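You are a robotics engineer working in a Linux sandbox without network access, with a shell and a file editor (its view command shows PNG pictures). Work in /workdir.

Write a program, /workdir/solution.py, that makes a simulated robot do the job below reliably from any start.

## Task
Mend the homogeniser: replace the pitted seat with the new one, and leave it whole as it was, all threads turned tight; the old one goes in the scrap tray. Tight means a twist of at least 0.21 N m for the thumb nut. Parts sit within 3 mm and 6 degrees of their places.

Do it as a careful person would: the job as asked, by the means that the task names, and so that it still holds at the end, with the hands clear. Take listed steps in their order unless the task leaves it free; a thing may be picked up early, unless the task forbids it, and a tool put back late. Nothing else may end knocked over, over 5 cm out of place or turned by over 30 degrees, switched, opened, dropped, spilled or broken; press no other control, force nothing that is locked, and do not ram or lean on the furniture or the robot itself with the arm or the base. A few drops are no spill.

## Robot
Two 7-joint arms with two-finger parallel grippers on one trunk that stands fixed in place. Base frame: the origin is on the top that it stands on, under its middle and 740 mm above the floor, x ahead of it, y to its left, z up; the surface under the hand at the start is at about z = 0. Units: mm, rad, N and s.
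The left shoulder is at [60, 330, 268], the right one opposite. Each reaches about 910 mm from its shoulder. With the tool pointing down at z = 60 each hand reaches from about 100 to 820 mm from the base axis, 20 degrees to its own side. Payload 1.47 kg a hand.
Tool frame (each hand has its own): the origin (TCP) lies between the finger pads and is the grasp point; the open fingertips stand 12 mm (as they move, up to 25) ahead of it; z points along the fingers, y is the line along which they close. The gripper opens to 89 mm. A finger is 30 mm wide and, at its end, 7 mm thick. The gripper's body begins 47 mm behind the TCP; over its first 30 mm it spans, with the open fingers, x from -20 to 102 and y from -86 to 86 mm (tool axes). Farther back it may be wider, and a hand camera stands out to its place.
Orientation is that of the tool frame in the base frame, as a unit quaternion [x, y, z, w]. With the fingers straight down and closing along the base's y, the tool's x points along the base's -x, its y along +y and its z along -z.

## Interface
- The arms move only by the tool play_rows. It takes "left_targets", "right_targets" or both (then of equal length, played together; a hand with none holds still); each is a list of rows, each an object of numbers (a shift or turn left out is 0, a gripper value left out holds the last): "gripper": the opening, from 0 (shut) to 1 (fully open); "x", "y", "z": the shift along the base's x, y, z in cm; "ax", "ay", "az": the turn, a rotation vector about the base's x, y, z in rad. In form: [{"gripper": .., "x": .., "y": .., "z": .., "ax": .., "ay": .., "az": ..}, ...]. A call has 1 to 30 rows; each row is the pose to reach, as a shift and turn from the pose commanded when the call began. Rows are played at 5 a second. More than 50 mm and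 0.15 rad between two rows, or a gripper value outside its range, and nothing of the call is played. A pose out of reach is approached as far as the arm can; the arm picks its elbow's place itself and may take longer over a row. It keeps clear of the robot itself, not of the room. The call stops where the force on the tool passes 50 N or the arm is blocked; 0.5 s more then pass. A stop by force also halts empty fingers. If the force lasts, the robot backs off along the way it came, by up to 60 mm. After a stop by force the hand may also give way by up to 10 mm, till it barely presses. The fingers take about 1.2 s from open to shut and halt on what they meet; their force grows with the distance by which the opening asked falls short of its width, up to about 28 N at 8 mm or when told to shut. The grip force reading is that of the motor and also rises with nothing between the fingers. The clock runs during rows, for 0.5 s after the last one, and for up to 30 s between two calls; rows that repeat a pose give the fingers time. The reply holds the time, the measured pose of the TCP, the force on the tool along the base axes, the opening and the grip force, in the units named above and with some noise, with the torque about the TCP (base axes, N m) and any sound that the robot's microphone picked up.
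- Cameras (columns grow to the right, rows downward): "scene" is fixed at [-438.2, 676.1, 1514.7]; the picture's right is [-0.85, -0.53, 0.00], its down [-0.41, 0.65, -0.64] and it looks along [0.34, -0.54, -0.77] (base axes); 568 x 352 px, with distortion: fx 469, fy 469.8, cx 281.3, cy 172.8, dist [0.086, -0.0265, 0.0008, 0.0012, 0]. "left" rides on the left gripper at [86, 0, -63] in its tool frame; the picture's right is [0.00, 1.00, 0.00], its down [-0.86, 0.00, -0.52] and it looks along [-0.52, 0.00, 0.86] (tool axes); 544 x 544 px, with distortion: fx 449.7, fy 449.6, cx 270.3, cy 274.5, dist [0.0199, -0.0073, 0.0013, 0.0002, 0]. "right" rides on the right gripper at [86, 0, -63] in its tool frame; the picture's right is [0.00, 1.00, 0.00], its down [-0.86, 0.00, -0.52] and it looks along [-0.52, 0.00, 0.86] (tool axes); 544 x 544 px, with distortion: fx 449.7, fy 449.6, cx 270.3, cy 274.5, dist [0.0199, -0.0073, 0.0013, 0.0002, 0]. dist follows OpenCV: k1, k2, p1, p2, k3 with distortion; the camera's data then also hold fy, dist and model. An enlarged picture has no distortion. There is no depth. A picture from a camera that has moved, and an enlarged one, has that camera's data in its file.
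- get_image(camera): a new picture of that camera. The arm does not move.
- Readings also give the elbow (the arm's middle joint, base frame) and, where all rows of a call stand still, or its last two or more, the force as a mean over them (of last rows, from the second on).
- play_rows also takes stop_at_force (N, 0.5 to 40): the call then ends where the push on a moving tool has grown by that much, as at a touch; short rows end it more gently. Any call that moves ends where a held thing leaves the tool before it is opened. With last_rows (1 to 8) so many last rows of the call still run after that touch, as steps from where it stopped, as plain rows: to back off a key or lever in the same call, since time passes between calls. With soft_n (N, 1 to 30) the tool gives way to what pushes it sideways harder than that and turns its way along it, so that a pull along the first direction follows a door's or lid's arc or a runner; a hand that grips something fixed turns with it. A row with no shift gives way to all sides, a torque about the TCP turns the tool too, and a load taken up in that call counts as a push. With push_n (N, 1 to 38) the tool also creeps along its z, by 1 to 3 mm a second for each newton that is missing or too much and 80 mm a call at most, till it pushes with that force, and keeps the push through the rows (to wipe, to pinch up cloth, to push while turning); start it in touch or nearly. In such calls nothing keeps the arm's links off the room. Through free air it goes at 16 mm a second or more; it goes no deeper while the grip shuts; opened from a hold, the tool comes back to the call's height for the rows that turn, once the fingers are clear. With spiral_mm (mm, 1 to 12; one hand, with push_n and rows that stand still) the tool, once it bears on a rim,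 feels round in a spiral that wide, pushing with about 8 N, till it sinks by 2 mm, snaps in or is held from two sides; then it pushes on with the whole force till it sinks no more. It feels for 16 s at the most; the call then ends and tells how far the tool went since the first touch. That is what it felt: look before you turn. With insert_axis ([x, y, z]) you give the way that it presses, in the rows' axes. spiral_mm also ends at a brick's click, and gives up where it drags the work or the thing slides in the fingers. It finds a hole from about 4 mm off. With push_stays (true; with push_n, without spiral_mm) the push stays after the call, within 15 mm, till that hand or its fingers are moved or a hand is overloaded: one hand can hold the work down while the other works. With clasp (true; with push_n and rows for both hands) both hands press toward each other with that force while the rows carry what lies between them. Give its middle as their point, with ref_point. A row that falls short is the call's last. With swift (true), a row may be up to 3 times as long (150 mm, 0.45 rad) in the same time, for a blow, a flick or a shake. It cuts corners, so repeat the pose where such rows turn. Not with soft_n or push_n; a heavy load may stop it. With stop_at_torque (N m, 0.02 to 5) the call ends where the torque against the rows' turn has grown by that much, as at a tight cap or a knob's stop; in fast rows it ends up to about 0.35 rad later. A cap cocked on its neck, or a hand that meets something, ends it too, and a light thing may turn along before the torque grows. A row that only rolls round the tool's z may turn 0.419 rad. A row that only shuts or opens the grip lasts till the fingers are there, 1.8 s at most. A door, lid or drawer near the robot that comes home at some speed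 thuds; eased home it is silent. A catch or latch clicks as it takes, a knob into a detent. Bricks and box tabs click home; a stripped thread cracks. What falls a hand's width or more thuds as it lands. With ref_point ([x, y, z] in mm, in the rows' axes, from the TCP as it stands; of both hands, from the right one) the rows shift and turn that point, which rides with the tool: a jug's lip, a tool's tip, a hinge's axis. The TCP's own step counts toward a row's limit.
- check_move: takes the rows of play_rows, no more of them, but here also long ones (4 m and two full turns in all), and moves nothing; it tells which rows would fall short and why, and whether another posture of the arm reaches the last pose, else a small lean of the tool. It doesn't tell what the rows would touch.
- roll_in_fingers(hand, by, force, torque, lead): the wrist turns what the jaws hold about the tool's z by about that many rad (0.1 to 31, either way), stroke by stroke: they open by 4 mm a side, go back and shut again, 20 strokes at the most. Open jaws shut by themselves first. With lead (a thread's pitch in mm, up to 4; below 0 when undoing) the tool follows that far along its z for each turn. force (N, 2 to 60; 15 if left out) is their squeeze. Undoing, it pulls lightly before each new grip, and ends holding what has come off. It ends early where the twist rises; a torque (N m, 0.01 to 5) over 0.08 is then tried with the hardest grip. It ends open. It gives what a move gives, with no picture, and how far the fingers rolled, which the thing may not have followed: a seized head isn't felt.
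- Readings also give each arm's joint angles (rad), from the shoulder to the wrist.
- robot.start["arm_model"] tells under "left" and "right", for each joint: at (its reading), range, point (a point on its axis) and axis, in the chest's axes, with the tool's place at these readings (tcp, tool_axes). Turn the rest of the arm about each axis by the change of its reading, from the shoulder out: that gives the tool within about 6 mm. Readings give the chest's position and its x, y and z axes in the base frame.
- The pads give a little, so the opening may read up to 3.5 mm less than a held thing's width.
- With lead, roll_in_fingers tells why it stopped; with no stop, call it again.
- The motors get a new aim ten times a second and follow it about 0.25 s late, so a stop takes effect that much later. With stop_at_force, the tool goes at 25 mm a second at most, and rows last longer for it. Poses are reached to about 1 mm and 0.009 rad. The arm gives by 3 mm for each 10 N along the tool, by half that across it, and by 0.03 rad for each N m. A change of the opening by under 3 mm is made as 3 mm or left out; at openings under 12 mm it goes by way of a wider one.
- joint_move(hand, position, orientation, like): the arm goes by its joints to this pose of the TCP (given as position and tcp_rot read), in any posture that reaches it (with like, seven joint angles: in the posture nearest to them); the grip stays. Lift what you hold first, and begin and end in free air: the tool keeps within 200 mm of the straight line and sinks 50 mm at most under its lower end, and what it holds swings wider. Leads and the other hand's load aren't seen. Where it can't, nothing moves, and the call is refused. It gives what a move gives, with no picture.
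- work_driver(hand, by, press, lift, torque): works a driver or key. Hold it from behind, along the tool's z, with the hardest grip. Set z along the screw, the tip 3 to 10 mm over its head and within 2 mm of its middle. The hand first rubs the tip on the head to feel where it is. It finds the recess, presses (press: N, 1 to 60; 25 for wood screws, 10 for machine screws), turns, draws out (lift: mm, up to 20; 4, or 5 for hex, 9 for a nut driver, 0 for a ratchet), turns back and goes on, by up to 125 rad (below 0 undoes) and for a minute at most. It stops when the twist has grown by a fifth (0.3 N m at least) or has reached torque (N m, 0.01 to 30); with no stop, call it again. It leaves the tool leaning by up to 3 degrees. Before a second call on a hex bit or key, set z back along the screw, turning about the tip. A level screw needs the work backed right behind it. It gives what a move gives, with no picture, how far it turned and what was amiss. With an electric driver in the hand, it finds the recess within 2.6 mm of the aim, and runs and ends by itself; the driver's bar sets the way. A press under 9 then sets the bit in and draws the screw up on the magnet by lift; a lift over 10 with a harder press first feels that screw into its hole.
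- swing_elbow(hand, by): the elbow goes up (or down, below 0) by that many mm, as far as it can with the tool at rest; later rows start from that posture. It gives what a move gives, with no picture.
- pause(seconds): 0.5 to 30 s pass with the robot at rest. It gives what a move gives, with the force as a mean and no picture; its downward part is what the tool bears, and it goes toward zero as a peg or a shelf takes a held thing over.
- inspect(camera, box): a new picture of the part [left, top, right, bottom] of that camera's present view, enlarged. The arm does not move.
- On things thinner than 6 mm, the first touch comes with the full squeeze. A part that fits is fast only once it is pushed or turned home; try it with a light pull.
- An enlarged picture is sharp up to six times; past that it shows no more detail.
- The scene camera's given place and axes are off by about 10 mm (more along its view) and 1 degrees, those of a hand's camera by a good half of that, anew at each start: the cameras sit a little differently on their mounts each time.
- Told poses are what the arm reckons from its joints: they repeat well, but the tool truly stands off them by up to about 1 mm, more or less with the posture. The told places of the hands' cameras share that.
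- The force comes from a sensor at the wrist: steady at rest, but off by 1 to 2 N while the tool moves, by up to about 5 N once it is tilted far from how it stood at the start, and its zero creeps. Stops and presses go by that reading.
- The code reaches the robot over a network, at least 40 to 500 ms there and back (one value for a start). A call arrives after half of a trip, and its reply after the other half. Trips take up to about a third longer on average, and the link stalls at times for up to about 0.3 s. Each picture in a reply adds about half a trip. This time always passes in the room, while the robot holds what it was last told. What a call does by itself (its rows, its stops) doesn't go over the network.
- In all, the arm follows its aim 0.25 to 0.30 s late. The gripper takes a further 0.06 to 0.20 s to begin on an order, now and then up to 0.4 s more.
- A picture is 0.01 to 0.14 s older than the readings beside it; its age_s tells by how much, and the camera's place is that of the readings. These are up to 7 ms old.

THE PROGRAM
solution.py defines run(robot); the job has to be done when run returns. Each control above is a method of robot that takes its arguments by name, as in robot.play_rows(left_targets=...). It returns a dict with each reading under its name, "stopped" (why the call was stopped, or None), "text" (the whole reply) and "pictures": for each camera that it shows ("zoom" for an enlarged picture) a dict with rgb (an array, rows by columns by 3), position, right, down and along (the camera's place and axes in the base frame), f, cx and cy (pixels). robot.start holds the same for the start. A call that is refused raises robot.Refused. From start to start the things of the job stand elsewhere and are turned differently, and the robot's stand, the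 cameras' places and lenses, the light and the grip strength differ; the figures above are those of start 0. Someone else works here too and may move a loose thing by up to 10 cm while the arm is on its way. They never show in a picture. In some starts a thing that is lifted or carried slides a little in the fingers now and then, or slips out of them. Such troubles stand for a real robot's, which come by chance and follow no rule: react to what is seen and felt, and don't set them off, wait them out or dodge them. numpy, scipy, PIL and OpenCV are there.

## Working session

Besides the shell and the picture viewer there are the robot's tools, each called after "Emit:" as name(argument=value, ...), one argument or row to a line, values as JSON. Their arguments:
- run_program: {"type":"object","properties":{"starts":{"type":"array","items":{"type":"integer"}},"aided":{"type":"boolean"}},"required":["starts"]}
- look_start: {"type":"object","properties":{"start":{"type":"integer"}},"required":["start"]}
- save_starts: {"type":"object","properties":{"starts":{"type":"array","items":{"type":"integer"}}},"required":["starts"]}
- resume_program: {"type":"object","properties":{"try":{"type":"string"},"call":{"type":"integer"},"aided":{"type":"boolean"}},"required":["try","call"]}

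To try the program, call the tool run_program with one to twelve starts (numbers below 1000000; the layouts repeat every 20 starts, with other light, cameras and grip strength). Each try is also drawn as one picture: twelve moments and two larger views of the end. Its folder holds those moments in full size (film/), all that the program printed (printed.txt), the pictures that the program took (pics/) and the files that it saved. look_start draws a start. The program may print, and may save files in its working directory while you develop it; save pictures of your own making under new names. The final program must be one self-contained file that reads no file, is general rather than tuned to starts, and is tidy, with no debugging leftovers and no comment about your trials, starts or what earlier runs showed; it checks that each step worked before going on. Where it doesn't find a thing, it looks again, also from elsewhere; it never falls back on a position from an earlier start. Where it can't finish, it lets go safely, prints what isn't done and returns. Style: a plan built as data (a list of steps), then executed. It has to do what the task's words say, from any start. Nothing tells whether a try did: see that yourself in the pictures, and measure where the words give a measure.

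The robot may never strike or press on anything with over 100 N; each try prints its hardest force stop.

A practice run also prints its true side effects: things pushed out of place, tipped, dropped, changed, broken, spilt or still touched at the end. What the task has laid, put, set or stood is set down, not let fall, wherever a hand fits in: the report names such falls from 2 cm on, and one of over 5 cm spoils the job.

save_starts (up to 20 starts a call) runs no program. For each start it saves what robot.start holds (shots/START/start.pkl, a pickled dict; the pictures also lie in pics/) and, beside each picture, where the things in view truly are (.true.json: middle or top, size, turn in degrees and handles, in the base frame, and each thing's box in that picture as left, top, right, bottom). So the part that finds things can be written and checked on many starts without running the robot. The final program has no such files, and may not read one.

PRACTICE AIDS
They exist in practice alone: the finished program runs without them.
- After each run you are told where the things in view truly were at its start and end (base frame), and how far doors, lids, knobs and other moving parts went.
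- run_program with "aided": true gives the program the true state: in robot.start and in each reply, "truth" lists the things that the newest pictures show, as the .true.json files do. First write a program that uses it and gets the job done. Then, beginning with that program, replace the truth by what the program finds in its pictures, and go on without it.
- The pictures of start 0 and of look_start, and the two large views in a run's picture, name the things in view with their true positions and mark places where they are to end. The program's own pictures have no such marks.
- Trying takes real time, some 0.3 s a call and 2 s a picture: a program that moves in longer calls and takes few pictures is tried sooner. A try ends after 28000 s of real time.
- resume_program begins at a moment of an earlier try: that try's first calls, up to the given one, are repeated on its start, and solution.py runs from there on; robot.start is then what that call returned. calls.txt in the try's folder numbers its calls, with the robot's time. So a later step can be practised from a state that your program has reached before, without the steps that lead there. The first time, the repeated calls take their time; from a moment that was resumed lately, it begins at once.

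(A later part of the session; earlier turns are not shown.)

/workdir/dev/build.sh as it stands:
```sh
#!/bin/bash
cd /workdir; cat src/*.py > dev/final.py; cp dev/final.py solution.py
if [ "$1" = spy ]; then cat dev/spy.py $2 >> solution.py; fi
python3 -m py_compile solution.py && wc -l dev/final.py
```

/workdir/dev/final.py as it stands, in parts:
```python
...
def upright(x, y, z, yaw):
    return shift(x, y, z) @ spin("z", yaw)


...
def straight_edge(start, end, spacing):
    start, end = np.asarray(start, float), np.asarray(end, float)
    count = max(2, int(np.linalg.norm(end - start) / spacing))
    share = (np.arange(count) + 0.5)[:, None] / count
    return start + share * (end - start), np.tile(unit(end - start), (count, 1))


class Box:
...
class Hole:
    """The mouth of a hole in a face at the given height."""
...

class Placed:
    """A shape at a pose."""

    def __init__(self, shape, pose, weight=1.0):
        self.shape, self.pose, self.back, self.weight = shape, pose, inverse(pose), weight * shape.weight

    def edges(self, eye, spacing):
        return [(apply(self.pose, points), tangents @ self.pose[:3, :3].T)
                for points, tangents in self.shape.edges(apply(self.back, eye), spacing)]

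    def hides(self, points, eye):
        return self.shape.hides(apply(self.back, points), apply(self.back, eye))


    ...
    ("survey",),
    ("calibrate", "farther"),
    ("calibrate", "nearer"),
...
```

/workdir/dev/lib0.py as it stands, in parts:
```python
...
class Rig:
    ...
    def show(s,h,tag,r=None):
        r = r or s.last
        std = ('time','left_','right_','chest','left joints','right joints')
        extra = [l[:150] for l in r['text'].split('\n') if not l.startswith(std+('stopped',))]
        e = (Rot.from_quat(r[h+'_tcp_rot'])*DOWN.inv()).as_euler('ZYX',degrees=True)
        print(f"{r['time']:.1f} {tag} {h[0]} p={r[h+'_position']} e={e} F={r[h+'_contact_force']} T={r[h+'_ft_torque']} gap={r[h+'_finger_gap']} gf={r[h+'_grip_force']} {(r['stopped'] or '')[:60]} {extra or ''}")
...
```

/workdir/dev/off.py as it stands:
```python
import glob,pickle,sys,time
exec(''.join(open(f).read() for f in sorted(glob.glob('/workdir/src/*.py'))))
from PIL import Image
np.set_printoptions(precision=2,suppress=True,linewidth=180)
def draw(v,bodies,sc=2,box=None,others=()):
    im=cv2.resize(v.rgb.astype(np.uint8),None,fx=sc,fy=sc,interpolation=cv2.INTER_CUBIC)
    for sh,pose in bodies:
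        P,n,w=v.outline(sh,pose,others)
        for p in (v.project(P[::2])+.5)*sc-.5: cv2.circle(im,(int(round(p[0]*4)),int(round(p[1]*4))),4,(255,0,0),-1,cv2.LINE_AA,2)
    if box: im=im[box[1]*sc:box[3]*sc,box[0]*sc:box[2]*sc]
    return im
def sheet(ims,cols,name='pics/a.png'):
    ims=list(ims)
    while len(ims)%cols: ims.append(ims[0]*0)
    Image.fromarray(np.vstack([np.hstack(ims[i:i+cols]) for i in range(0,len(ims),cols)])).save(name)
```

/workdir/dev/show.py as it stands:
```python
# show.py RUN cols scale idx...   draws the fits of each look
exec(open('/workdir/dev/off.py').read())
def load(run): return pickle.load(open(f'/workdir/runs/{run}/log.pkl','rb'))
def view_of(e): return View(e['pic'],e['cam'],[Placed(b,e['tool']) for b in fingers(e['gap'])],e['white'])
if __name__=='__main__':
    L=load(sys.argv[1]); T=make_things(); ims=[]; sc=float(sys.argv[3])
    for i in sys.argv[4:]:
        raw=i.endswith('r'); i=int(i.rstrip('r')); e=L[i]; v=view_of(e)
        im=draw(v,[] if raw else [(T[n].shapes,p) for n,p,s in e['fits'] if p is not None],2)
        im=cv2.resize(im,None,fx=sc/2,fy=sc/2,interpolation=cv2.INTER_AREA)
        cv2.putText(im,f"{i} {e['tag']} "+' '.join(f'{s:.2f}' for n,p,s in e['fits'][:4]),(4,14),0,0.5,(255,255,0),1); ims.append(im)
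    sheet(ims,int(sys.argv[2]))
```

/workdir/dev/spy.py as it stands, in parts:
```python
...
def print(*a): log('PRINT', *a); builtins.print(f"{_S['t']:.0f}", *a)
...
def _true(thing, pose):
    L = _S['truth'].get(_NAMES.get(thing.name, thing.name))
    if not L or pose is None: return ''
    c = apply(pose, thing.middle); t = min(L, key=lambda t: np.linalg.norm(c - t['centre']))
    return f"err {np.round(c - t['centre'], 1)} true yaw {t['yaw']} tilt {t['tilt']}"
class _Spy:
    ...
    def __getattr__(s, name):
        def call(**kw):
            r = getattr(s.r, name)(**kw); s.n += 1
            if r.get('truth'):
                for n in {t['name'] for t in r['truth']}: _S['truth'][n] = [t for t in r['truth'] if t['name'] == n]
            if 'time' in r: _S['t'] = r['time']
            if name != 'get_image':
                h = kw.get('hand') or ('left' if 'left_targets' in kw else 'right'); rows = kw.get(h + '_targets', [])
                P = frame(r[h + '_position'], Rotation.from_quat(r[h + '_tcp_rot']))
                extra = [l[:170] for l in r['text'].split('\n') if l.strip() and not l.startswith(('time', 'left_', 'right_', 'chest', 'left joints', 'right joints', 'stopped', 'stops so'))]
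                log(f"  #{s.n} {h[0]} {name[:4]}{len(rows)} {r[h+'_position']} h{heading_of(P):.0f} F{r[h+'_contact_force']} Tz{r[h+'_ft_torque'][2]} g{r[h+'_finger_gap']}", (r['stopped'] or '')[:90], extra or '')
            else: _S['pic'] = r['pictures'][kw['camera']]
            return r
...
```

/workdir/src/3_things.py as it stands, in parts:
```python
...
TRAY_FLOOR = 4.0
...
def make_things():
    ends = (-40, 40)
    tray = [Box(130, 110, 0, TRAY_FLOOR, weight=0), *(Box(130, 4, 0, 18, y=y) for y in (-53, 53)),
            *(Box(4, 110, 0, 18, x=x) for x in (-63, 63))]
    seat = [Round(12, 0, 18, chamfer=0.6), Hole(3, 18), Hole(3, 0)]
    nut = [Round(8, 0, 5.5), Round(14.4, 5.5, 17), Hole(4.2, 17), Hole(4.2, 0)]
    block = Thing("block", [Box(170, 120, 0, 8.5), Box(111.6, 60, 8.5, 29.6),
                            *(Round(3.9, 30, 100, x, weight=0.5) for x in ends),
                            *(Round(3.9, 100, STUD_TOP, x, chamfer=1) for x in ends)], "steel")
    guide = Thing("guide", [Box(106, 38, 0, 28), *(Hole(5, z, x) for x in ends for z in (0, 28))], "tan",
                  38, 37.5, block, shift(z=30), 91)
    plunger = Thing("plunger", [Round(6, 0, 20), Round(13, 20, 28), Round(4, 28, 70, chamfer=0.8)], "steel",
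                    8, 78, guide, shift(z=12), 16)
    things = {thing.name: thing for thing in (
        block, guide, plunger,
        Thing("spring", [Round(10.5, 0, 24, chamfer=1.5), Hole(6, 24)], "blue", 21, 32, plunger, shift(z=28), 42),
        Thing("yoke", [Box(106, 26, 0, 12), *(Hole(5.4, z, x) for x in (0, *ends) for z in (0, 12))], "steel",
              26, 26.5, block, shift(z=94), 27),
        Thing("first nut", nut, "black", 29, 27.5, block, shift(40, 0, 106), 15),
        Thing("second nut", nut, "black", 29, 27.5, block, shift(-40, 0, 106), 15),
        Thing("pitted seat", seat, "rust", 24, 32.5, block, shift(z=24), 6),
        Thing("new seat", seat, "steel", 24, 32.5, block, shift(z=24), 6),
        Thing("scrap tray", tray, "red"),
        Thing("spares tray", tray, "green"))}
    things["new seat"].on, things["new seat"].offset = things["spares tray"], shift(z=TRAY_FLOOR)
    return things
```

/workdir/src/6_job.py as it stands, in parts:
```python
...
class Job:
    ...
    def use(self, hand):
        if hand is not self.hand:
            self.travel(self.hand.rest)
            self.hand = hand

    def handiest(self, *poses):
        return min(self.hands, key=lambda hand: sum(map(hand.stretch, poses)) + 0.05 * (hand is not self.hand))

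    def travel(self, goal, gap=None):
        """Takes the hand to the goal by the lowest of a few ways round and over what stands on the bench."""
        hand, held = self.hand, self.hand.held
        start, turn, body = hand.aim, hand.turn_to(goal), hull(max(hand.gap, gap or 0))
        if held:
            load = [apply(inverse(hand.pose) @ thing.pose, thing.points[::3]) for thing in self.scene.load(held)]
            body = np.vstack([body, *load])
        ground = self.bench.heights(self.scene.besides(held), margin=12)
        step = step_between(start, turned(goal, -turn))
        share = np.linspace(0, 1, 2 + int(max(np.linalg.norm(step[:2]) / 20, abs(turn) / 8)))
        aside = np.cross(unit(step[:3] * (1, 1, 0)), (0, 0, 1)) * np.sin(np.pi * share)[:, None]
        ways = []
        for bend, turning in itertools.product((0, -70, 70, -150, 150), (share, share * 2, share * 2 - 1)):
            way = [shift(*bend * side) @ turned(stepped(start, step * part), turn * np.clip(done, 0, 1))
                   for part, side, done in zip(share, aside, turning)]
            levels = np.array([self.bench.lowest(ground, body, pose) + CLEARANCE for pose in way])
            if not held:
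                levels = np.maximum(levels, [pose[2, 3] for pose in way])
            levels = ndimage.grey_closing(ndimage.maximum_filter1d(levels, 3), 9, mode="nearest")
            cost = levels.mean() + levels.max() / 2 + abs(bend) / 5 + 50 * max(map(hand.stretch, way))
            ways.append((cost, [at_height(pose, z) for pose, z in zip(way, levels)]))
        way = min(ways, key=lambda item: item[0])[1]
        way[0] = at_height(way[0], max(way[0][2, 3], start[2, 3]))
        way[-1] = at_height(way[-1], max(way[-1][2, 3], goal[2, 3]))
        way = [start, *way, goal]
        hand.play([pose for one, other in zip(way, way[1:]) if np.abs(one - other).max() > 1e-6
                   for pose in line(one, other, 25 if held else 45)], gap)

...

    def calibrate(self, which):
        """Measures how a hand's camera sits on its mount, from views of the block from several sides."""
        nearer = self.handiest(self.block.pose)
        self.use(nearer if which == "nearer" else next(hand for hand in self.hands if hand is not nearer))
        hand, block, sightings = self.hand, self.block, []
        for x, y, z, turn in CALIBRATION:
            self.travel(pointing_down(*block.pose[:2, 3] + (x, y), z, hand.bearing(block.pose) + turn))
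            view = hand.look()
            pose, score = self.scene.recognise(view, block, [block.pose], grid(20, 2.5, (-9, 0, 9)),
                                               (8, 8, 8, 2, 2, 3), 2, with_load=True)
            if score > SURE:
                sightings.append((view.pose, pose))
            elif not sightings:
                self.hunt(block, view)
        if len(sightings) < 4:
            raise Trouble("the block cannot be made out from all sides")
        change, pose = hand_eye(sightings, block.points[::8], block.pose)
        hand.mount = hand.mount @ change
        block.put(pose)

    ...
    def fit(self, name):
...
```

View /workdir/runs/013_start17/film.png

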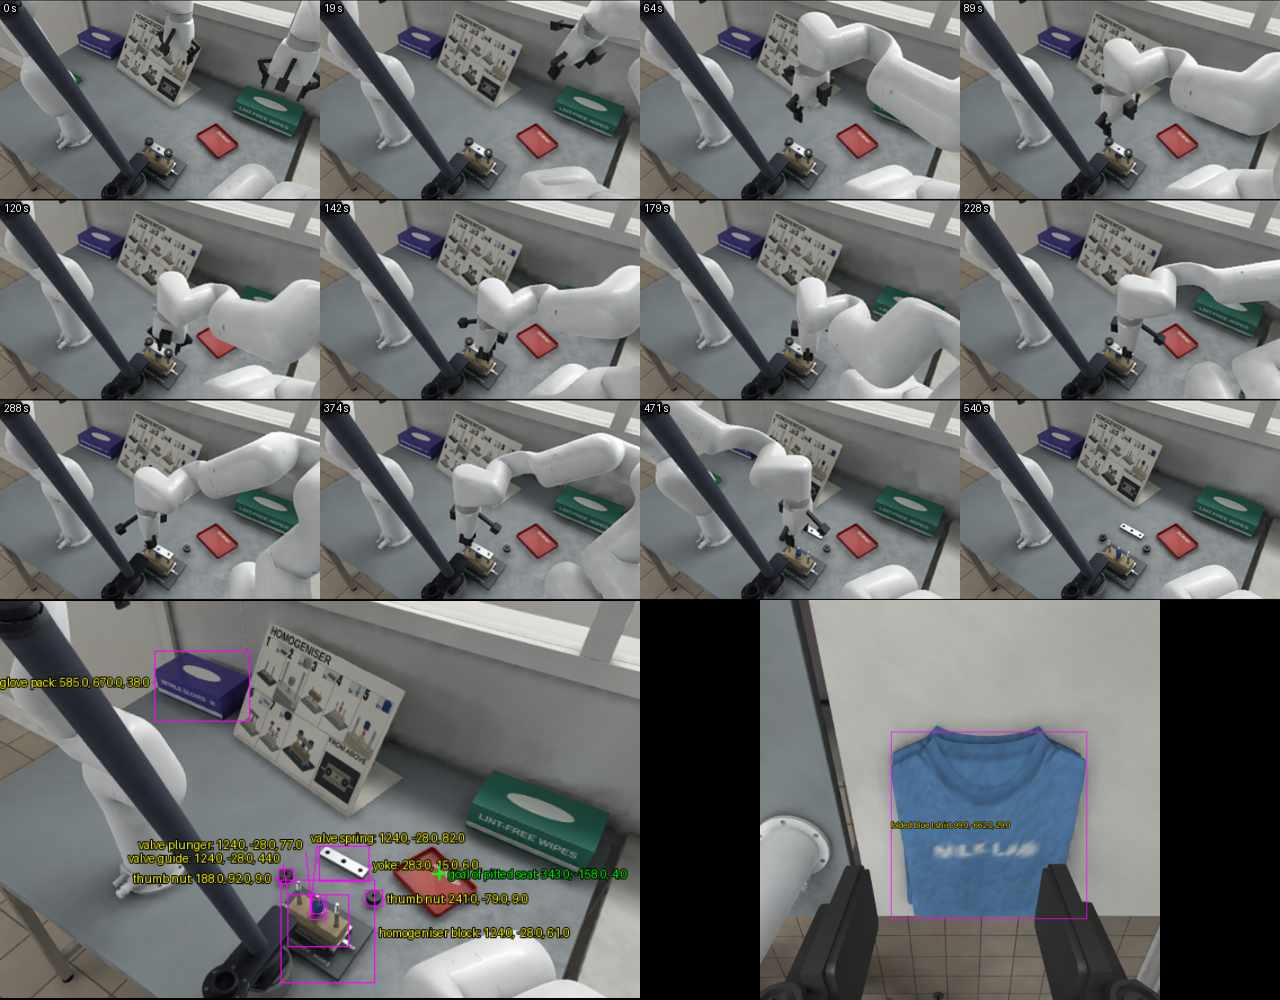

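```bash
cd /workdir && cat > dev/ed.py <<'E'
def sub(f,a,b,n=1):
    import glob
    f=glob.glob(f'/workdir/src/{f}*')[0] if len(f)==1 else f
    s=open(f).read(); assert s.count(a)==n,(f,a,s.count(a)); open(f,'w').write(s.replace(a,b))
E
python3 - <<'E'
exec(open('dev/ed.py').read())
sub('1','''class Placed:''','''class Rim(Hole):
    """The straight sides of an open tray's rim."""

    def __init__(self, length, width, height, corner, weight=1.0):
        self.half, self.height, self.corner, self.weight = np.array([length, width]) / 2, height, corner, weight

    def edges(self, eye, spacing):
        (x, y), z, corner = self.half, self.height, self.corner
        return [straight_edge(*ends, 2 * spacing) for side in (-1, 1) for ends in (
            ((corner - x, side * y, z), (x - corner, side * y, z)),
            ((side * x, corner - y, z), (side * x, y - corner, z)))]


class Placed:''')
sub('3','''    tray = [Box(130, 110, 0, TRAY_FLOOR, weight=0), *(Box(130, 4, 0, 18, y=y) for y in (-53, 53)),
            *(Box(4, 110, 0, 18, x=x) for x in (-63, 63))]
''','''    tray = [Rim(130, 110, 17, 8), Box(126, 106, 0, TRAY_FLOOR, weight=0),
            *(Box(128, 3, 0, 17, y=y, weight=0) for y in (-52.5, 52.5)),
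            *(Box(3, 108, 0, 17, x=x, weight=0) for x in (-62.5, 62.5))]
''')
sub('6','''    def calibrate(self, which):''','''    def calibrate(self, side):''')
sub('6','''        nearer = self.handiest(self.block.pose)
        self.use(nearer if which == "nearer" else next(hand for hand in self.hands if hand is not nearer))
''','''        self.use(next(hand for hand in self.hands if hand.side == side))
''')
sub('7','"farther"','"left"'); sub('7','"nearer"','"right"')
sub('dev/spy.py','''g{r[h+'_finger_gap']}",''','''g{r[h+'_finger_gap']} J{np.degrees(r[h+'_joint angles']).round().astype(int).tolist()}".replace(', ',','),''')
E
cat > dev/t9.py <<'E'
__name__='x'
exec(open('dev/show.py').read())
L=load('013_start16'); V=[view_of(L[i]) for i in (26,27,28,30,34)]
for l,w,z in ((130,110,17),(130,110,16),(129,109,17),(129,109,18),(128,108,18),(128,108,17),(129,109,16),(130,110,15),(131,111,16)):
    print(l,w,z,[round(fit([v],[Rim(l,w,z,8)],upright(391,-604,0,-66.6),(3,3,0,0,0,3),reach=5)[1],2) for v in V])
E
python3 dev/t9.py
```

```text
130 110 17 [np.float64(0.77), np.float64(0.77), np.float64(0.99), np.float64(0.77), np.float64(0.98)]
130 110 16 [np.float64(0.78), np.float64(0.88), np.float64(0.81), np.float64(0.77), np.float64(0.86)]
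129 109 17 [np.float64(0.71), np.float64(0.68), np.float64(0.51), np.float64(0.71), np.float64(0.51)]
129 109 18 [np.float64(0.74), np.float64(0.8), np.float64(0.77), np.float64(0.69), np.float64(0.77)]
128 108 18 [np.float64(0.51), np.float64(0.5), np.float64(0.5), np.float64(0.5), np.float64(0.5)]
128 108 17 [np.float64(0.74), np.float64(0.75), np.float64(0.75), np.float64(0.76), np.float64(0.75)]
129 109 16 [np.float64(0.72), np.float64(0.72), np.float64(0.72), np.float64(0.73), np.float64(0.71)]
130 110 15 [np.float64(0.72), np.float64(0.71), np.float64(0.74), np.float64(0.73), np.float64(0.7)]
131 111 16 [np.float64(0.76), np.float64(0.77), np.float64(0.87), np.float64(0.77), np.float64(0.88)]
```

```bash
cd /workdir && python3 - <<'E'
exec(open('dev/ed.py').read())
sub('6','''25 if held else 45)], gap)''','''25 if held else 45)], None if held else gap)''')
sub('3','Hole(5.4, z, x)','Hole(5, z, x)')
E
dev/build.sh spy
```

```text
1210 dev/final.py
```

Emit:
run_program(
  starts=[16,17,14,9],
  aided=true,
)

```text
start 16: the program ran to its end; ended at 965 s after 477 calls; force stops 0; side effects: none; picture: runs/014_start16/film.png
truly, at the start (base frame, mm): homogeniser block middle [234.0, -141.0, 61.0], turned -119.0 degrees; new seat middle [344.0, 163.0, 13.0], turned -89.0 degrees; valve guide middle [234.0, -141.0, 44.0], turned -119.0 degrees; valve plunger middle [234.0, -141.0, 77.0], turned -119.0 degrees; valve spring middle [234.0, -141.0, 82.0], turned -119.0 degrees; yoke middle [235.0, -141.0, 100.0], turned -119.0 degrees; thumb nut middle [254.0, -106.0, 114.0], turned -119.0 degrees; thumb nut middle [215.0, -176.0, 114.0], turned -119.0 degrees; scrap top [391.0, -604.0, 4.0], turned -67.0 degrees; scrap tray middle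 [391.0, -604.0, 9.0], turned -67.0 degrees; leaflet middle [529.0, -238.0, 133.0], turned -81.0 degrees; spares tray middle [352.0, 163.0, 9.0], turned -89.0 degrees
truly, at the end (base frame, mm): homogeniser block middle [234.0, -141.0, 61.0], turned -119.0 degrees; new seat middle [234.0, -141.0, 33.0], turned -177.0 degrees; valve guide middle [235.0, -141.0, 44.0], turned -119.0 degrees; valve plunger middle [235.0, -141.0, 77.0], turned -119.0 degrees; valve spring middle [249.0, -124.0, 77.0], turned -129.0 degrees; yoke middle [300.0, 22.0, 6.0], turned -119.0 degrees; thumb nut middle [322.0, -238.0, 9.0], turned -149.0 degrees; thumb nut middle [282.0, -301.0, 9.0], turned -5.0 degrees; pitted seat middle [395.0, -608.0, 13.0], turned 143.0 degrees; scrap top [391.0, -604.0, 4.0], turned -67.0 degrees; scrap tray middle [391.0, -604.0, 9.0], turned -67.0 degrees
632 fit new seat: the new seat does not slide home
852 fit spring: the spring is nowhere to be seen
879 fit spring: the spring is nowhere to be seen
906 fit spring: the spring is nowhere to be seen
934 fit spring: the spring is nowhere to be seen
961 fit spring: the spring is nowhere to be seen
965 Not done: fit spring; fit yoke; fit second nut; fit first nut; run_down first nut; run_down second nut; tighten second nut; tighten first nut; tighten second nut; inspect yoke first nut second nut

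start 17: the program ran to its end; ended at 660 s after 303 calls; force stops 0; side effects: none; picture: runs/014_start17/film.png
truly, at the start (base frame, mm): homogeniser block middle [124.0, -27.0, 61.0], turned -92.0 degrees; valve guide middle [124.0, -27.0, 44.0], turned -92.0 degrees; valve plunger middle [124.0, -27.0, 77.0], turned -92.0 degrees; valve spring middle [124.0, -27.0, 82.0], turned -92.0 degrees; yoke middle [124.0, -27.0, 100.0], turned -92.0 degrees; thumb nut middle [125.0, 13.0, 114.0], turned -92.0 degrees; thumb nut middle [123.0, -67.0, 114.0], turned -92.0 degrees; scrap top [343.0, -158.0, 4.0], turned -113.0 degrees; leaflet middle [537.0, 259.0, 133.0], turned -102.0 degrees; scrap tray middle [343.0, -158.0, 9.0], turned -113.0 degrees; wipes pack middle [585.0, -270.0, 38.0], turned -90.0 degrees
truly, at the end (base frame, mm): homogeniser block middle [124.0, -27.0, 61.0], turned -92.0 degrees; valve guide middle [124.0, -27.0, 44.0], turned -92.0 degrees; valve plunger middle [124.0, -27.0, 77.0], turned -91.0 degrees; valve spring middle [124.0, -27.0, 82.0], turned -92.0 degrees; yoke middle [123.0, -28.0, 100.0], turned -92.0 degrees; thumb nut middle [261.0, 2.0, 9.0], turned 134.0 degrees; thumb nut middle [242.0, -79.0, 9.0], turned 114.0 degrees; scrap top [343.0, -158.0, 4.0], turned -113.0 degrees; glove pack middle [585.0, 670.0, 38.0], turned -90.0 degrees; folded blue t-shirt middle [99.0, -662.0, 29.0], turned -89.0 degrees
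384 unscrew second nut: the right hand could not go on (out of reach)
384 free hand : the right hand could not go on (out of reach)
385 free hand : the right hand could not go on (out of reach)
386 free hand : the right hand could not go on (out of reach)
387 free hand : the right hand could not go on (out of reach)
388 free hand : the right hand could not go on (out of reach)
389 unscrew second nut: the right hand could not go on (out of reach)
390 free hand : the right hand could not go on (out of reach)
391 free hand : the right hand could not go on (out of reach)
392 free hand : the right hand could not go on (out of reach)
393 free hand : the right hand could not go on (out of reach)
394 free hand : the right hand could not go on (out of reach)
394 unscrew second nut: the right hand could not go on (out of reach)
395 free hand : the right hand could not go on (out of reach)
396 free hand : the right hand could not go on (out of reach)
397 free hand : the right hand could not go on (out of reach)
398 free hand : the right hand could not go on (out of reach)
399 free hand : the right hand could not go on (out of reach)
424 take off yoke: the fingers met something on their way to the yoke
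456 take off yoke: the right hand could not go on (out of reach)
457 free hand : the right hand could not go on (out of reach)
458 free hand : the right hand could not go on (out of reach)
459 free hand : the right hand could not go on (out of reach)
460 free hand : the right hand could not go on (out of reach)
461 free hand : the right hand could not go on (out of reach)
478 take off guide: the fingers met something on their way to the guide
531 scrap pitted seat: the pitted seat is nowhere to be seen
562 scrap pitted seat: the pitted seat is nowhere to be seen
594 scrap pitted seat: the pitted seat is nowhere to be seen
625 scrap pitted seat: the pitted seat is nowhere to be seen
656 scrap pitted seat: the pitted seat is nowhere to be seen
660 Not done: scrap pitted seat; fit new seat; fit guide; fit plunger; fit spring; fit yoke; fit second nut; fit first nut; run_down first nut; run_down second nut; tighten second nut; tighten first nut; tighten second nut; inspect yoke first nut second nut

start 14: the program ran to its end; ended at 669 s after 302 calls; force stops 0; side effects: none; picture: runs/014_start14/film.png
truly, at the start (base frame, mm): homogeniser block middle [361.0, 216.0, 61.0], turned -65.0 degrees; new seat middle [333.0, 449.0, 13.0], turned -86.0 degrees; valve guide middle [361.0, 216.0, 44.0], turned -65.0 degrees; valve plunger middle [361.0, 216.0, 77.0], turned -65.0 degrees; valve spring middle [361.0, 216.0, 82.0], turned -65.0 degrees; yoke middle [361.0, 216.0, 100.0], turned -65.0 degrees; thumb nut middle [344.0, 252.0, 114.0], turned -65.0 degrees; thumb nut middle [378.0, 179.0, 114.0], turned -65.0 degrees; leaflet middle [581.0, -11.0, 133.0], turned -94.0 degrees; spares tray middle [341.0, 450.0, 9.0], turned -86.0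 degrees
truly, at the end (base frame, mm): homogeniser block middle [359.0, 220.0, 61.0], turned -67.0 degrees; new seat middle [333.0, 449.0, 13.0], turned -86.0 degrees; valve guide middle [340.0, 18.0, 14.0], turned -65.0 degrees; valve plunger middle [340.0, 18.0, 43.0], turned -65.0 degrees; valve spring middle [340.0, 18.0, 48.0], turned -65.0 degrees; yoke middle [241.0, 138.0, 6.0], turned -65.0 degrees; thumb nut middle [459.0, 421.0, 9.0], turned -26.0 degrees; thumb nut middle [441.0, 340.0, 9.0], turned 56.0 degrees; pitted seat middle [314.0, -309.0, 13.0], turned -82.0 degrees; scrap top [312.0, -304.0, 4.0], turned -81.0 degrees; spares tray middle [341.0, 450.0, 9.0], turned -86.0 degrees
549 fit new seat: the fingers missed the new seat
562 fit new seat: the fingers missed the new seat
594 fit new seat: the new seat is not where it seemed to be
630 fit new seat: the fingers met something on their way to the new seat
662 fit new seat: the new seat is not where it seemed to be
668 Not done: fit new seat; fit guide; fit plunger; fit spring; fit yoke; fit second nut; fit first nut; run_down first nut; run_down second nut; tighten second nut; tighten first nut; tighten second nut; inspect yoke first nut second nut

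start 9: the program ran to its end; ended at 695 s after 246 calls; force stops 0; side effects: none; picture: runs/014_start9/film.png
truly, at the start (base frame, mm): homogeniser block middle [256.0, -240.0, 61.0], turned -93.0 degrees; new seat middle [312.0, 273.0, 13.0], turned -90.0 degrees; valve guide middle [256.0, -240.0, 44.0], turned -93.0 degrees; valve plunger middle [256.0, -240.0, 77.0], turned -93.0 degrees; valve spring middle [256.0, -240.0, 82.0], turned -93.0 degrees; yoke middle [256.0, -240.0, 100.0], turned -92.0 degrees; thumb nut middle [254.0, -280.0, 114.0], turned -93.0 degrees; scrap top [283.0, -561.0, 4.0], turned -106.0 degrees; leaflet middle [503.0, -150.0, 133.0], turned -110.0 degrees; scrap tray middle [283.0, -561.0, 9.0], turned -106.0 degrees; wipes pack middle [585.0, -620.0, 38.0], turned -90.0 degrees; spares tray middle [320.0, 272.0, 9.0], turned -90.0 degrees
truly, at the end (base frame, mm): homogeniser block middle [256.0, -240.0, 61.0], turned -93.0 degrees; new seat middle [312.0, 273.0, 13.0], turned -90.0 degrees; valve guide middle [161.0, -79.0, 14.0], turned -93.0 degrees; valve plunger middle [161.0, -79.0, 43.0], turned -93.0 degrees; valve spring middle [161.0, -79.0, 48.0], turned -93.0 degrees; thumb nut middle [380.0, -401.0, 9.0], turned -24.0 degrees; thumb nut middle [301.0, -400.0, 9.0], turned 126.0 degrees; pitted seat middle [283.0, -565.0, 13.0], turned 134.0 degrees; scrap top [283.0, -561.0, 4.0], turned -106.0 degrees; scrap tray middle [283.0, -561.0, 9.0], turned -106.0 degrees; wipes pack middle [585.0, -620.0, 38.0], turned -90.0 degrees
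273 unscrew first nut: the right hand could not go on (out of reach)
274 free hand : the right hand could not go on (out of reach)
276 free hand : the right hand could not go on (out of reach)
277 free hand : the right hand could not go on (out of reach)
279 free hand : the right hand could not go on (out of reach)
643 fit new seat: the left hand could not go on (out of reach)
669 fit new seat: the right hand could not go on (out of reach)
673 fit new seat: the right hand could not go on (out of reach)
677 fit new seat: the right hand could not go on (out of reach)
681 fit new seat: the right hand could not go on (out of reach)
695 Not done: fit new seat; fit guide; fit plunger; fit spring; fit yoke; fit second nut; fit first nut; run_down first nut; run_down second nut; tighten second nut; tighten first nut; tighten second nut; inspect yoke first nut second nut
```

```bash
cd /workdir; j(){ grep "  #" runs/$1/log.txt | awk -v a=$2 -v b=$3 -v k=$4 '$1>a && $1<b && (n++%k==0 || /reach|roll/)' | sed 's/ F\[.*J/ J/; s/right hand out of reach, approached as far as the arm can//' | cut -c1-210; }; j 014_start17 0 386 5; echo; j 014_start9 100 280 6; echo; j 014_start9 625 675 1
```

```text
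   6.7   #1 l play30 [357.3,352.2,355.6] h-87 J[16,-36,-14,127,-8,88,-82]  
  30.2   #8 r play9 [329.9,-620.0,400.0] h-0 J[24,-28,-52,102,-22,96,-26]  
  68.0   #16 l play17 [115.1,-26.8,200.0] h-16 J[12,-42,60,138,38,70,33]  
  94.0   #25 l play8 [330.3,620.2,399.5] h-0 J[-13,-16,-28,103,-8,91,-40]  
 117.9   #33 r play27 [123.9,-27.7,200.3] h13 J[51,-34,25,149,15,63,52]  
 134.4   #41 r play7 [122.8,-69.1,133.5] h16 J[52,-37,26,163,19,53,45]  
 142.7   #46 r play7 [122.8,-68.9,134.4] h-62 J[37,-43,41,162,32,58,113]  
 150.9   #51 r play1 [123.5,-68.6,134.5] h-62 J[35,-44,43,162,33,58,112]  
 159.5   #56 r play7 [123.1,-67.4,135.3] h95 J[66,-34,11,164,8,51,-25]  
 167.0   #61 r play1 [122.9,-69.0,135.9] h95 J[66,-35,11,164,8,51,-25]  
 175.5   #66 r play7 [123.0,-69.2,136.9] h-62 J[36,-44,42,162,33,59,113]  
 183.7   #71 r play1 [123.3,-68.5,136.9] h-62 J[35,-45,43,162,34,59,111]  
 192.4   #76 r play7 [123.2,-67.2,138.1] h95 J[66,-35,11,163,8,51,-25]  
 200.8   #81 r play1 [123.4,-67.9,138.3] h95 J[66,-35,11,163,8,51,-25]  
 209.6   #86 r play7 [122.4,-69.3,138.8] h-62 J[34,-46,43,161,34,60,111]  
 237.3   #90 r roll0 [123.4,-67.9,145.3] h-75 J[130,-55,-52,159,-44,69,-172] it has come off its thread and is still held ['fingers rolled: -6.458', 'strokes: 3']
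 238.5   #91 r play3 [123.7,-68.0,156.4] h-75 J[132,-58,-52,158,-45,73,-170]  
 255.9   #97 r play5 [242.1,-79.6,26.9] h45 J[92,-4,-39,161,-7,23,14] stopped in row 5 (right hand): the force on the tool changed by as much as was asked; the  
 267.7   #104 r play12 [126.3,11.0,190.5] h64 J[99,-23,-19,144,-9,57,22]  
 275.6   #109 r play8 [125.2,12.2,133.8] h145 J[112,-18,-34,149,-13,47,-56]  
 284.2   #114 r play1 [125.2,12.2,134.6] h145 J[112,-18,-33,149,-13,47,-56]  
 293.7   #119 r play8 [125.9,10.8,134.6] h-16 J[88,-16,-9,150,-3,46,98]  
 301.8   #124 r play1 [125.8,11.7,135.4] h-16 J[87,-16,-8,150,-3,46,98]  
 310.9   #129 r play8 [125.0,12.2,137.0] h145 J[111,-18,-32,149,-13,47,-56]  
 320.0   #134 r play1 [125.4,12.1,137.5] h145 J[111,-19,-32,149,-13,47,-56]  
 329.4   #139 r play8 [125.8,10.8,138.0] h-17 J[85,-16,-6,150,-2,46,98]  
 338.2   #144 r play1 [125.9,11.7,138.5] h-16 J[85,-16,-6,149,-2,47,97]  
 347.4   #149 r play8 [125.4,12.0,139.6] h145 J[108,-18,-29,149,-12,48,-57]  
 355.5   #154 r play1 [125.9,11.2,140.0] h145 J[109,-19,-30,149,-12,48,-57]  
 378.3   #155 r roll0 [126.0,11.4,146.1] h-75 J[144,-36,-62,146,-38,59,-175] it has come off its thread and is still held ['fingers rolled: -5.585', 'strokes: 3']
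 383.5   #157 r play30 [176.8,92.5,78.0] h-76 J[175,-67,-90,129,-72,76,-162]  [': row 16 (row 16: joint 1 at its end (1 is at the shoulder); short by 8.0 mm and 0.0 rad)']
 384.4   #158 r play30 [177.7,92.7,76.1] h-76 J[175,-66,-91,129,-71,74,-163]  [': row 1 (row 1: joint 1 at its end (1 is at the shoulder); short by 11.0 mm and 0.0 rad)']
 385.3   #159 r play30 [178.7,93.5,73.9] h-76 J[175,-67,-90,129,-72,76,-162]  [': row 1 (row 1: joint 1 at its end (1 is at the shoulder); short by 10.0 mm and 0.0 rad)']

 102.8   #26 r play21 [256.7,-238.4,239.8] h25 J[23,-55,2,156,1,79,-1]  
 137.9   #38 r play22 [253.3,-280.3,190.1] h14 J[12,-60,2,167,1,73,-2]  
 150.0   #44 r play1 [254.2,-280.0,134.5] h96 J[30,-58,-18,174,-17,64,-68]  
 162.7   #50 r play1 [253.9,-279.7,134.5] h-67 J[-3,-59,21,174,20,65,65]  
 175.9   #56 r play1 [254.1,-279.9,135.9] h95 J[29,-58,-17,174,-15,64,-69]  
 188.5   #62 r play1 [254.3,-280.1,136.7] h-66 J[-5,-59,21,173,20,65,64]  
 201.2   #68 r play1 [254.2,-280.1,137.5] h95 J[28,-58,-16,174,-15,64,-69]  
 213.8   #74 r play1 [253.9,-279.9,138.0] h-66 J[-5,-59,22,173,20,66,64]  
 226.1   #80 r play1 [253.3,-281.1,139.3] h95 J[28,-59,-16,173,-15,65,-69]  
 238.9   #86 r play1 [254.1,-280.1,140.1] h-67 J[-5,-60,22,173,21,66,64]  
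 267.2   #89 r roll0 [254.4,-280.5,147.2] h-124 J[73,-88,-51,167,-52,96,-172] it has come off its thread and is still held ['fingers rolled: -5.585', 'strokes: 3']
 272.8   #91 r play30 [276.6,-337.7,118.0] h-124 J[76,-116,-63,165,-70,122,-175]  [': row 16 (row 16: joint 2, 7 at its end (1 is at the shoulder); short by 7.0 mm and 0.0 rad)']
 274.2   #92 r play30 [277.4,-337.4,111.7] h-125 J[75,-116,-65,166,-72,122,-175]  [': row 2 (row 2: joint 2, 7 at its end (1 is at the shoulder); short by 9.0 mm and 0.0 rad)']
 275.6   #93 r play30 [278.3,-338.2,110.5] h-125 J[75,-116,-65,166,-72,122,-176]  [': row 2 (row 2: joint 2, 7 at its end (1 is at the shoulder); short by 7.0 mm and 0.0 rad)']
 277.2   #94 r play30 [279.6,-339.7,110.7] h-125 J[75,-115,-65,165,-72,122,-176]  [': row 3 (row 3: joint 2, 7 at its end (1 is at the shoulder); short by 6.0 mm and 0.0 rad)']
 278.6   #95 r play30 [280.1,-340.4,106.0] h-125 J[74,-116,-66,165,-74,122,-176]  [': row 2 (row 2: joint 2, 7 at its end (1 is at the shoulder); short by 4.0 mm and 0.0 rad)']

 626.8   #222 l play21 [145.8,341.8,309.2] h21 J[-20,-91,3,153,4,109,3] stopped in row 12 (left hand): the arm was blocked (arm near the robot's body); the comman ["left hand out of reach, approached as far as 
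 635.5   #224 l play30 [-37.4,480.7,204.6] h119 J[-61,-91,-38,162,-40,104,47]  
 636.8   #225 l play2 [-38.4,481.2,130.0] h119 J[-65,-99,-54,172,-55,103,47]  
 643.1   #227 l play30 [-79.8,363.9,317.1] h169 J[-59,-98,-20,141,-28,133,92]  ["left hand out of reach, approached as far as the arm can: row 19 (row 19: the arm would meet the robot's body; short by 7.0 mm an
 644.5   #228 l play1 [-79.8,364.0,317.1] h169 J[-59,-98,-20,141,-28,133,92]  
 645.7   #229 l play1 [-79.8,364.0,317.1] h169 J[-59,-98,-20,141,-28,133,92]  
 652.6   #230 l play30 [81.7,635.2,368.7] h71 J[8,-69,-41,118,-43,116,38]  
 657.7   #231 l play21 [330.5,619.7,400.1] h0 J[54,-54,-53,100,-45,113,-5]  
 664.9   #232 r play30 [194.2,-35.0,240.4] h55 J[30,-34,30,142,18,70,-6]  
 668.6   #233 r play25 [70.4,198.8,248.5] h79 J[41,17,54,100,-14,71,20]  [': row 14 (row 14: the arm would meet the other arm; short by 17.0 mm and 0.017 rad)']
 669.9   #234 r play1 [70.5,198.7,248.5] h79 J[41,17,54,100,-14,71,20]  
 670.9   #235 r play1 [70.5,198.7,248.5] h79 J[41,17,54,100,-14,71,20]  
 672.7   #236 r play13 [51.1,228.1,315.0] h82 J[50,24,54,82,-19,84,21]  [': row 4 (row 4: the arm would meet the other arm; short by 5.0 mm and 0.0 rad)']
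 674.2   #237 r play1 [51.2,227.9,314.7] h82 J[50,24,54,82,-19,84,21]  
```

```bash
cd /workdir && s(){ awk -v a=$2 -v b=$3 '$1>=a && $1<=b' runs/$1/log.txt | grep -v "$4" | sed 's/ J\[[^]]*\]//; s/stopped in row/row/; s/the force on the tool changed.*/force/; s/ true yaw / ty/' | cut -c1-170; }; s 014_start9 560 640 "  #"; echo; s 014_start14 520 600 "  #"; echo; s 014_start16 525 660 "xxx" | head -70
```

```text
 571.5   look 27
 571.5     see block 0.81 (256.1,-240.1,0.0 y-93.5 t0.0) err [ 0.1 -0.1 -0.5] ty-93.0 tilt 0 
 571.5     see pitted seat 0.83 (256.1,-240.1,24.5 y-93.5 t0.0) err [ 0.1 -0.2  0.5] ty-93.0 tilt 0 
 597.3   look 28
 597.3     see pitted seat 0.95 (280.1,-560.6,31.3 y-46.4 t1.1) err [-2.   2.4 -2.7] ty134.0 tilt 0 HELD
 606.4   look 29
 606.4     see scrap tray 1.00 (282.9,-561.8,-0.0 y73.6 t0.0) err [-0.1 -0.8 -0.5] ty-106.0 tilt 0 
 606.4     see pitted seat 0.86 (282.7,-564.9,4.0 y-46.4 t0.0) err [-0.3  0.1 -0. ] ty134.0 tilt 0 
 606.4 STEP fit new seat cpu 27
 616.5   look 30
 616.5     see spares tray 0.82 (320.5,272.8,0.0 y89.7 t0.0) err [ 0.5  0.8 -0.5] ty-90.0 tilt 0 
 616.5     see new seat 0.41 (312.1,272.9,4.0 y89.7 t0.0) err [ 0.1 -0.1  0. ] ty-90.0 tilt 0 
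 616.5     see new seat 0.40 (312.1,272.9,4.0 y89.7 t0.0) err [ 0.1 -0.1 -0. ] ty-90.0 tilt 0 
 618.7   look 31
 618.7     see spares tray 1.00 (320.2,272.9,-0.0 y89.7 t0.0) err [ 0.2  0.9 -0.5] ty-90.0 tilt 0 
 618.7     see new seat 0.47 (312.0,272.9,4.0 y89.7 t0.0) err [ 0. -0.  0.] ty-90.0 tilt 0 
 618.7     see new seat 0.38 (109.2,328.8,0.0 y89.7 t0.0) err [-202.8   55.8   -4. ] ty-90.0 tilt 0 
 622.7   look 32
 622.7     see new seat 0.44 (85.6,374.6,-0.0 y89.7 t0.0) err [-226.4  101.7   -4. ] ty-90.0 tilt 0 
 626.8   look 33
 626.8     see new seat 0.44 (75.9,379.2,0.0 y89.7 t0.0) err [-236.1  106.3   -4. ] ty-90.0 tilt 0 
 626.8     see new seat 0.42 (-38.8,480.8,0.0 y89.7 t0.0) err [-350.8  207.9   -4. ] ty-90.0 tilt 0 
 636.8   look 34
 636.8     see new seat 0.37 (-46.4,487.3,0.0 y89.7 t0.0) err [-358.4  214.4   -4. ] ty-90.0 tilt 0 
 636.8     see new seat 0.48 (8.0,298.7,0.0 y89.7 t0.0) err [-304.    25.7   -4. ] ty-90.0 tilt 0 

 524.4   look 30
 524.4     see spares tray 1.00 (341.9,450.2,-0.0 y94.3 t0.0) err [ 0.9  0.2 -0.5] ty-86.0 tilt 0 
 524.4     see new seat 0.44 (334.1,450.0,4.0 y94.3 t0.0) err [ 1.1  1.  -0. ] ty-86.0 tilt 0 
 524.4     see new seat 0.44 (334.1,450.0,4.0 y94.3 t0.0) err [ 1.1  1.  -0. ] ty-86.0 tilt 0 
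 526.0   look 31
 526.0     see spares tray 1.00 (341.9,450.3,-0.0 y94.3 t0.0) err [ 0.9  0.3 -0.5] ty-86.0 tilt 0 
 526.0     see new seat 0.43 (334.1,450.1,4.0 y94.3 t0.0) err [ 1.1  1.1 -0. ] ty-86.0 tilt 0 
 526.0     see new seat 0.37 (140.9,368.3,-0.0 y94.3 t0.0) err [-192.1  -80.7   -4. ] ty-86.0 tilt 0 
 530.2   look 32
 530.2     see new seat 0.50 (429.8,348.4,0.0 y94.3 t0.0) err [  96.8 -100.5   -4. ] ty-86.0 tilt 0 
 534.0   look 33
 534.0     see new seat 0.00   
 534.0     see new seat 0.45 (366.7,303.4,-0.0 y94.3 t0.0) err [  33.7 -145.6   -4. ] ty-86.0 tilt 0 
 538.6   look 34
 538.6     see new seat 0.39 (375.7,305.1,0.0 y94.3 t0.0) err [  42.7 -143.8   -4. ] ty-86.0 tilt 0 
 538.6     see new seat 0.51 (347.3,150.8,-0.0 y94.3 t0.0) err [  14.3 -298.2   -4. ] ty-86.0 tilt 0 
 541.9   look 35
 541.9     see new seat 0.60 (338.9,155.4,0.0 y94.3 t0.0) err [   5.8 -293.6   -4. ] ty-86.0 tilt 0 
 548.7 PRINT fit new seat: the fingers missed the new seat
 548.7 STEP free_hand cpu 29
 554.1 STEP fit new seat cpu 29
 555.2   look 36
 555.2     see new seat 0.52 (339.7,150.9,0.0 y94.3 t0.0) err [   6.7 -298.1   -4. ] ty-86.0 tilt 0 
 561.7 PRINT fit new seat: the fingers missed the new seat
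 561.7 STEP free_hand cpu 29
 566.5 STEP fit new seat cpu 29
 567.6   look 37
 567.6     see new seat 0.49 (344.7,159.9,0.0 y94.3 t0.0) err [  11.7 -289.1   -4. ] ty-86.0 tilt 0 
 567.6     see new seat 0.45 (263.8,104.4,0.0 y94.3 t0.0) err [ -69.2 -344.6   -4. ] ty-86.0 tilt 0 
 572.1   look 38
 572.1     see new seat 0.34 (266.3,95.2,0.0 y94.3 t0.0) err [ -66.7 -353.7   -4. ] ty-86.0 tilt 0 
 572.1     see new seat 0.45 (336.5,156.1,0.0 y94.3 t0.0) err [   3.5 -292.9   -4. ] ty-86.0 tilt 0 
 576.7   look 39
 576.7     see new seat 0.48 (343.2,147.6,-0.0 y94.3 t0.0) err [  10.2 -301.3   -4. ] ty-86.0 tilt 0 
 576.7     see new seat 0.00   
 580.8   look 40
 580.8     see new seat 0.42 (377.2,147.4,0.0 y94.3 t0.0) err [  44.2 -301.5   -4. ] ty-86.0 tilt 0 
 587.0   look 41
 587.0     see new seat 0.49 (373.4,156.2,-0.0 y94.3 t0.0) err [  40.4 -292.7   -4. ] ty-86.0 tilt 0 
 587.0     see new seat 0.45 (385.3,364.1,-0.0 y94.3 t0.0) err [ 52.3 -84.8  -4. ] ty-86.0 tilt 0 
 593.6   look 42
 593.6     see new seat 0.32 (375.4,375.7,-0.0 y94.3 t0.0) err [ 42.4 -73.2  -4. ] ty-86.0 tilt 0 
 593.6     see new seat 0.57 (334.5,449.2,4.0 y94.3 t0.0) err [1.5 0.3 0. ] ty-86.0 tilt 0 
 593.6 PRINT fit new seat: the new seat is not where it seemed to be
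 593.6 STEP free_hand cpu 32
 597.3 STEP fit new seat cpu 32

 526.4   #238 l play28 [233.7,-144.5,62.7] h-119 F[-0.1,-1.0,0.2] Tz0.01 g23.5 row 28 (left hand): force
 529.3   #239 l play11 [233.6,-144.1,164.2] h-119 F[-0.2,-0.4,-1.0] Tz0.0 g23.5  
 529.3   look 34
 529.3     see block 0.85 (235.2,-139.7,0.0 y61.1 t0.0) err [ 1.2  1.3 -0.5] ty-119.0 tilt 0 
 529.3     see new seat 0.89 (235.1,-140.3,128.7 y-118.9 t0.4) err [ 2.1  3.8 -2.3] ty-179.0 tilt 0 HELD
 536.3   #241 l play28 [233.9,-144.6,62.6] h-119 F[0.4,-0.9,0.6] Tz0.02 g23.5 row 28 (left hand): force
 539.2   #242 l play11 [233.7,-144.1,163.7] h-119 F[-0.3,-0.6,-1.0] Tz0.01 g23.5  
 539.2   look 35
 539.2     see block 0.84 (235.2,-139.8,0.0 y61.2 t0.0) err [ 1.2  1.2 -0.5] ty-119.0 tilt 0 
 539.2     see new seat 0.88 (235.2,-140.7,128.5 y-118.9 t0.6) err [ 2.2  3.3 -2.5] ty-179.0 tilt 0 HELD
 540.7   #244 l play1 [233.7,-142.9,163.4] h-119 F[0.1,-1.0,-1.2] Tz0.01 g23.5  
 540.7   look 36
 540.7     see block 0.84 (235.4,-140.1,0.0 y61.2 t0.0) err [ 1.4  0.9 -0.5] ty-119.0 tilt 0 
 540.7     see new seat 0.89 (235.4,-139.1,128.0 y-118.9 t0.2) err [ 2.4  3.8 -3. ] ty-179.0 tilt 1 HELD
 547.4   #246 l play27 [233.9,-143.1,62.8] h-119 F[0.3,-0.3,0.2] Tz0.01 g23.5 row 27 (left hand): force
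 550.3   #247 l play11 [233.4,-142.6,162.9] h-119 F[0.1,-0.8,-0.9] Tz0.01 g23.5  
 550.3   look 37
 550.3     see block 0.86 (235.4,-140.1,0.0 y61.2 t0.0) err [ 1.4  0.9 -0.5] ty-119.0 tilt 0 
 550.3     see new seat 0.90 (235.4,-138.8,127.6 y-118.9 t0.6) err [ 2.4  3.2 -2.4] ty-179.0 tilt 0 HELD
 551.7   #249 l play1 [233.1,-145.1,163.1] h-119 F[0.5,0.0,-1.3] Tz0.01 g23.5  
 551.7   look 38
 551.7     see block 0.84 (235.5,-140.0,0.0 y61.1 t0.0) err [ 1.5  1.  -0.5] ty-119.0 tilt 0 
 551.7     see new seat 0.87 (235.2,-140.9,128.0 y-118.8 t0.1) err [ 3.1  4.1 -2. ] ty-179.0 tilt 1 HELD
 558.7   #251 l play28 [233.3,-146.0,62.8] h-119 F[-0.2,-0.4,0.1] Tz0.01 g23.5 row 28 (left hand): force
 561.7   #252 l play11 [233.6,-145.0,163.8] h-119 F[0.4,-0.9,-1.3] Tz0.01 g23.5  
 561.7   look 39
 561.7     see block 0.81 (235.3,-140.1,0.0 y61.2 t0.0) err [ 1.3  0.9 -0.5] ty-119.0 tilt 0 
 561.7     see new seat 0.87 (235.5,-141.2,128.6 y-118.8 t0.2) err [ 2.5  3.8 -2.4] ty-178.0 tilt 1 HELD
 563.1   #254 l play1 [233.1,-143.6,163.4] h-119 F[0.3,-0.8,-0.8] Tz0.01 g23.5  
 563.1   look 40
 563.1     see block 0.86 (235.4,-140.2,0.0 y61.2 t0.0) err [ 1.4  0.8 -0.5] ty-119.0 tilt 0 
 563.1     see new seat 0.88 (235.4,-139.5,128.2 y-118.8 t0.2) err [ 2.4  3.5 -2.8] ty-178.0 tilt 1 HELD
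 564.6   #256 l play1 [231.6,-143.7,162.9] h-119 F[0.3,-1.0,-1.0] Tz0.01 g23.5  
 564.6   look 41
 564.6     see block 0.84 (235.5,-140.2,0.0 y61.2 t0.0) err [ 1.5  0.8 -0.5] ty-119.0 tilt 0 
 564.6     see new seat 0.88 (233.8,-139.9,127.9 y-118.8 t0.2) err [ 2.8  3.1 -2.1] ty-178.0 tilt 1 HELD
 566.1   #258 l play1 [233.4,-143.9,162.5] h-119 F[-0.2,-0.6,-0.8] Tz0.01 g23.5  
 572.4   #259 l play27 [233.5,-144.8,62.5] h-119 F[-0.3,-0.7,0.2] Tz0.01 g23.5 row 27 (left hand): force
 575.3   #260 l play11 [232.5,-144.0,163.2] h-119 F[0.0,-0.7,-1.2] Tz0.01 g23.5  
 575.3   look 42
 575.3     see block 0.82 (235.6,-139.8,0.0 y61.1 t0.0) err [ 1.6  1.2 -0.5] ty-119.0 tilt 0 
 575.3     see new seat 0.86 (234.7,-139.8,128.4 y-118.8 t0.4) err [ 2.8  4.2 -2.6] ty-178.0 tilt 0 HELD
 576.8   #262 l play1 [234.1,-144.7,162.9] h-119 F[-0.1,-0.7,-1.2] Tz0.0 g23.5  
 576.8   look 43
 576.8     see block 0.84 (235.4,-140.2,0.0 y61.2 t0.0) err [ 1.4  0.8 -0.5] ty-119.0 tilt 0 
 576.8     see new seat 0.87 (236.2,-140.5,127.6 y-118.8 t0.1) err [ 2.1  3.4 -2.4] ty-178.0 tilt 1 HELD
 583.4   #264 l play27 [234.9,-144.8,62.7] h-119 F[0.3,-0.8,-0.2] Tz0.02 g23.5 row 27 (left hand): force
 586.1   #265 l play10 [234.4,-144.1,162.2] h-119 F[-0.4,-0.8,-1.2] Tz0.01 g23.5  
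 586.1   look 44
 586.1     see block 0.85 (235.4,-140.3,0.0 y61.2 t0.0) err [ 1.4  0.7 -0.5] ty-119.0 tilt 0 
 586.1     see new seat 0.87 (236.6,-140.0,127.2 y-118.8 t0.1) err [ 2.5  4.  -2.8] ty-178.0 tilt 0 HELD
 587.5   #267 l play1 [234.3,-143.2,163.0] h-119 F[0.1,-0.8,-1.1] Tz0.01 g23.5  
 587.5   look 45
 587.5     see block 0.87 (235.4,-140.1,0.0 y61.1 t0.0) err [ 1.4  0.9 -0.5] ty-119.0 tilt 0 
 587.5     see new seat 0.88 (236.1,-139.0,128.0 y-118.8 t0.3) err [ 2.1  4.  -2. ] ty-178.0 tilt 0 HELD
 594.1   #269 l play27 [234.1,-144.0,62.6] h-119 F[0.0,-0.8,0.3] Tz0.01 g23.5 row 27 (left hand): force
 597.0   #270 l play11 [234.0,-143.4,163.9] h-119 F[0.3,-0.5,-1.3] Tz0.01 g23.5  
 597.0   look 46
 597.0     see block 0.87 (235.4,-140.1,0.0 y61.2 t0.0) err [ 1.4  0.9 -0.5] ty-119.0 tilt 0 
 597.0     see new seat 0.87 (236.3,-139.2,128.7 y-118.8 t0.6) err [ 2.3  3.8 -2.3] ty-178.0 tilt 0 HELD
 598.5   #272 l play1 [232.3,-146.1,163.4] h-119 F[0.0,-0.8,-1.3] Tz0.01 g23.5  
 598.5   look 47
 598.5     see block 0.86 (235.3,-140.4,0.0 y61.2 t0.0) err [ 1.3  0.6 -0.5] ty-119.0 tilt 0 
 598.5     see new seat 0.86 (234.3,-141.9,128.3 y-118.8 t0.2) err [ 2.3  3.1 -2.7] ty-178.0 tilt 1 HELD
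 604.6   #274 l play28 [232.3,-145.8,74.7] h-119 F[0.0,-0.7,-0.8] Tz0.02 g23.5 row 25 (left hand): force
 607.1   #275 l play9 [232.3,-146.2,163.3] h-119 F[0.0,-0.8,-1.0] Tz0.02 g23.5  
 607.1   look 48
 607.1     see block 0.85 (235.3,-139.9,0.0 y61.2 t0.0) err [ 1.3  1.1 -0.5] ty-119.0 tilt 0 
 607.1     see new seat 0.88 (234.4,-141.5,128.6 y-118.8 t0.4) err [ 2.3  3.4 -2.4] ty-178.0 tilt 1 HELD
 608.7   #277 l play1 [231.7,-143.0,162.7] h-119 F[-0.2,-0.9,-1.1] Tz0.02 g23.5  
```

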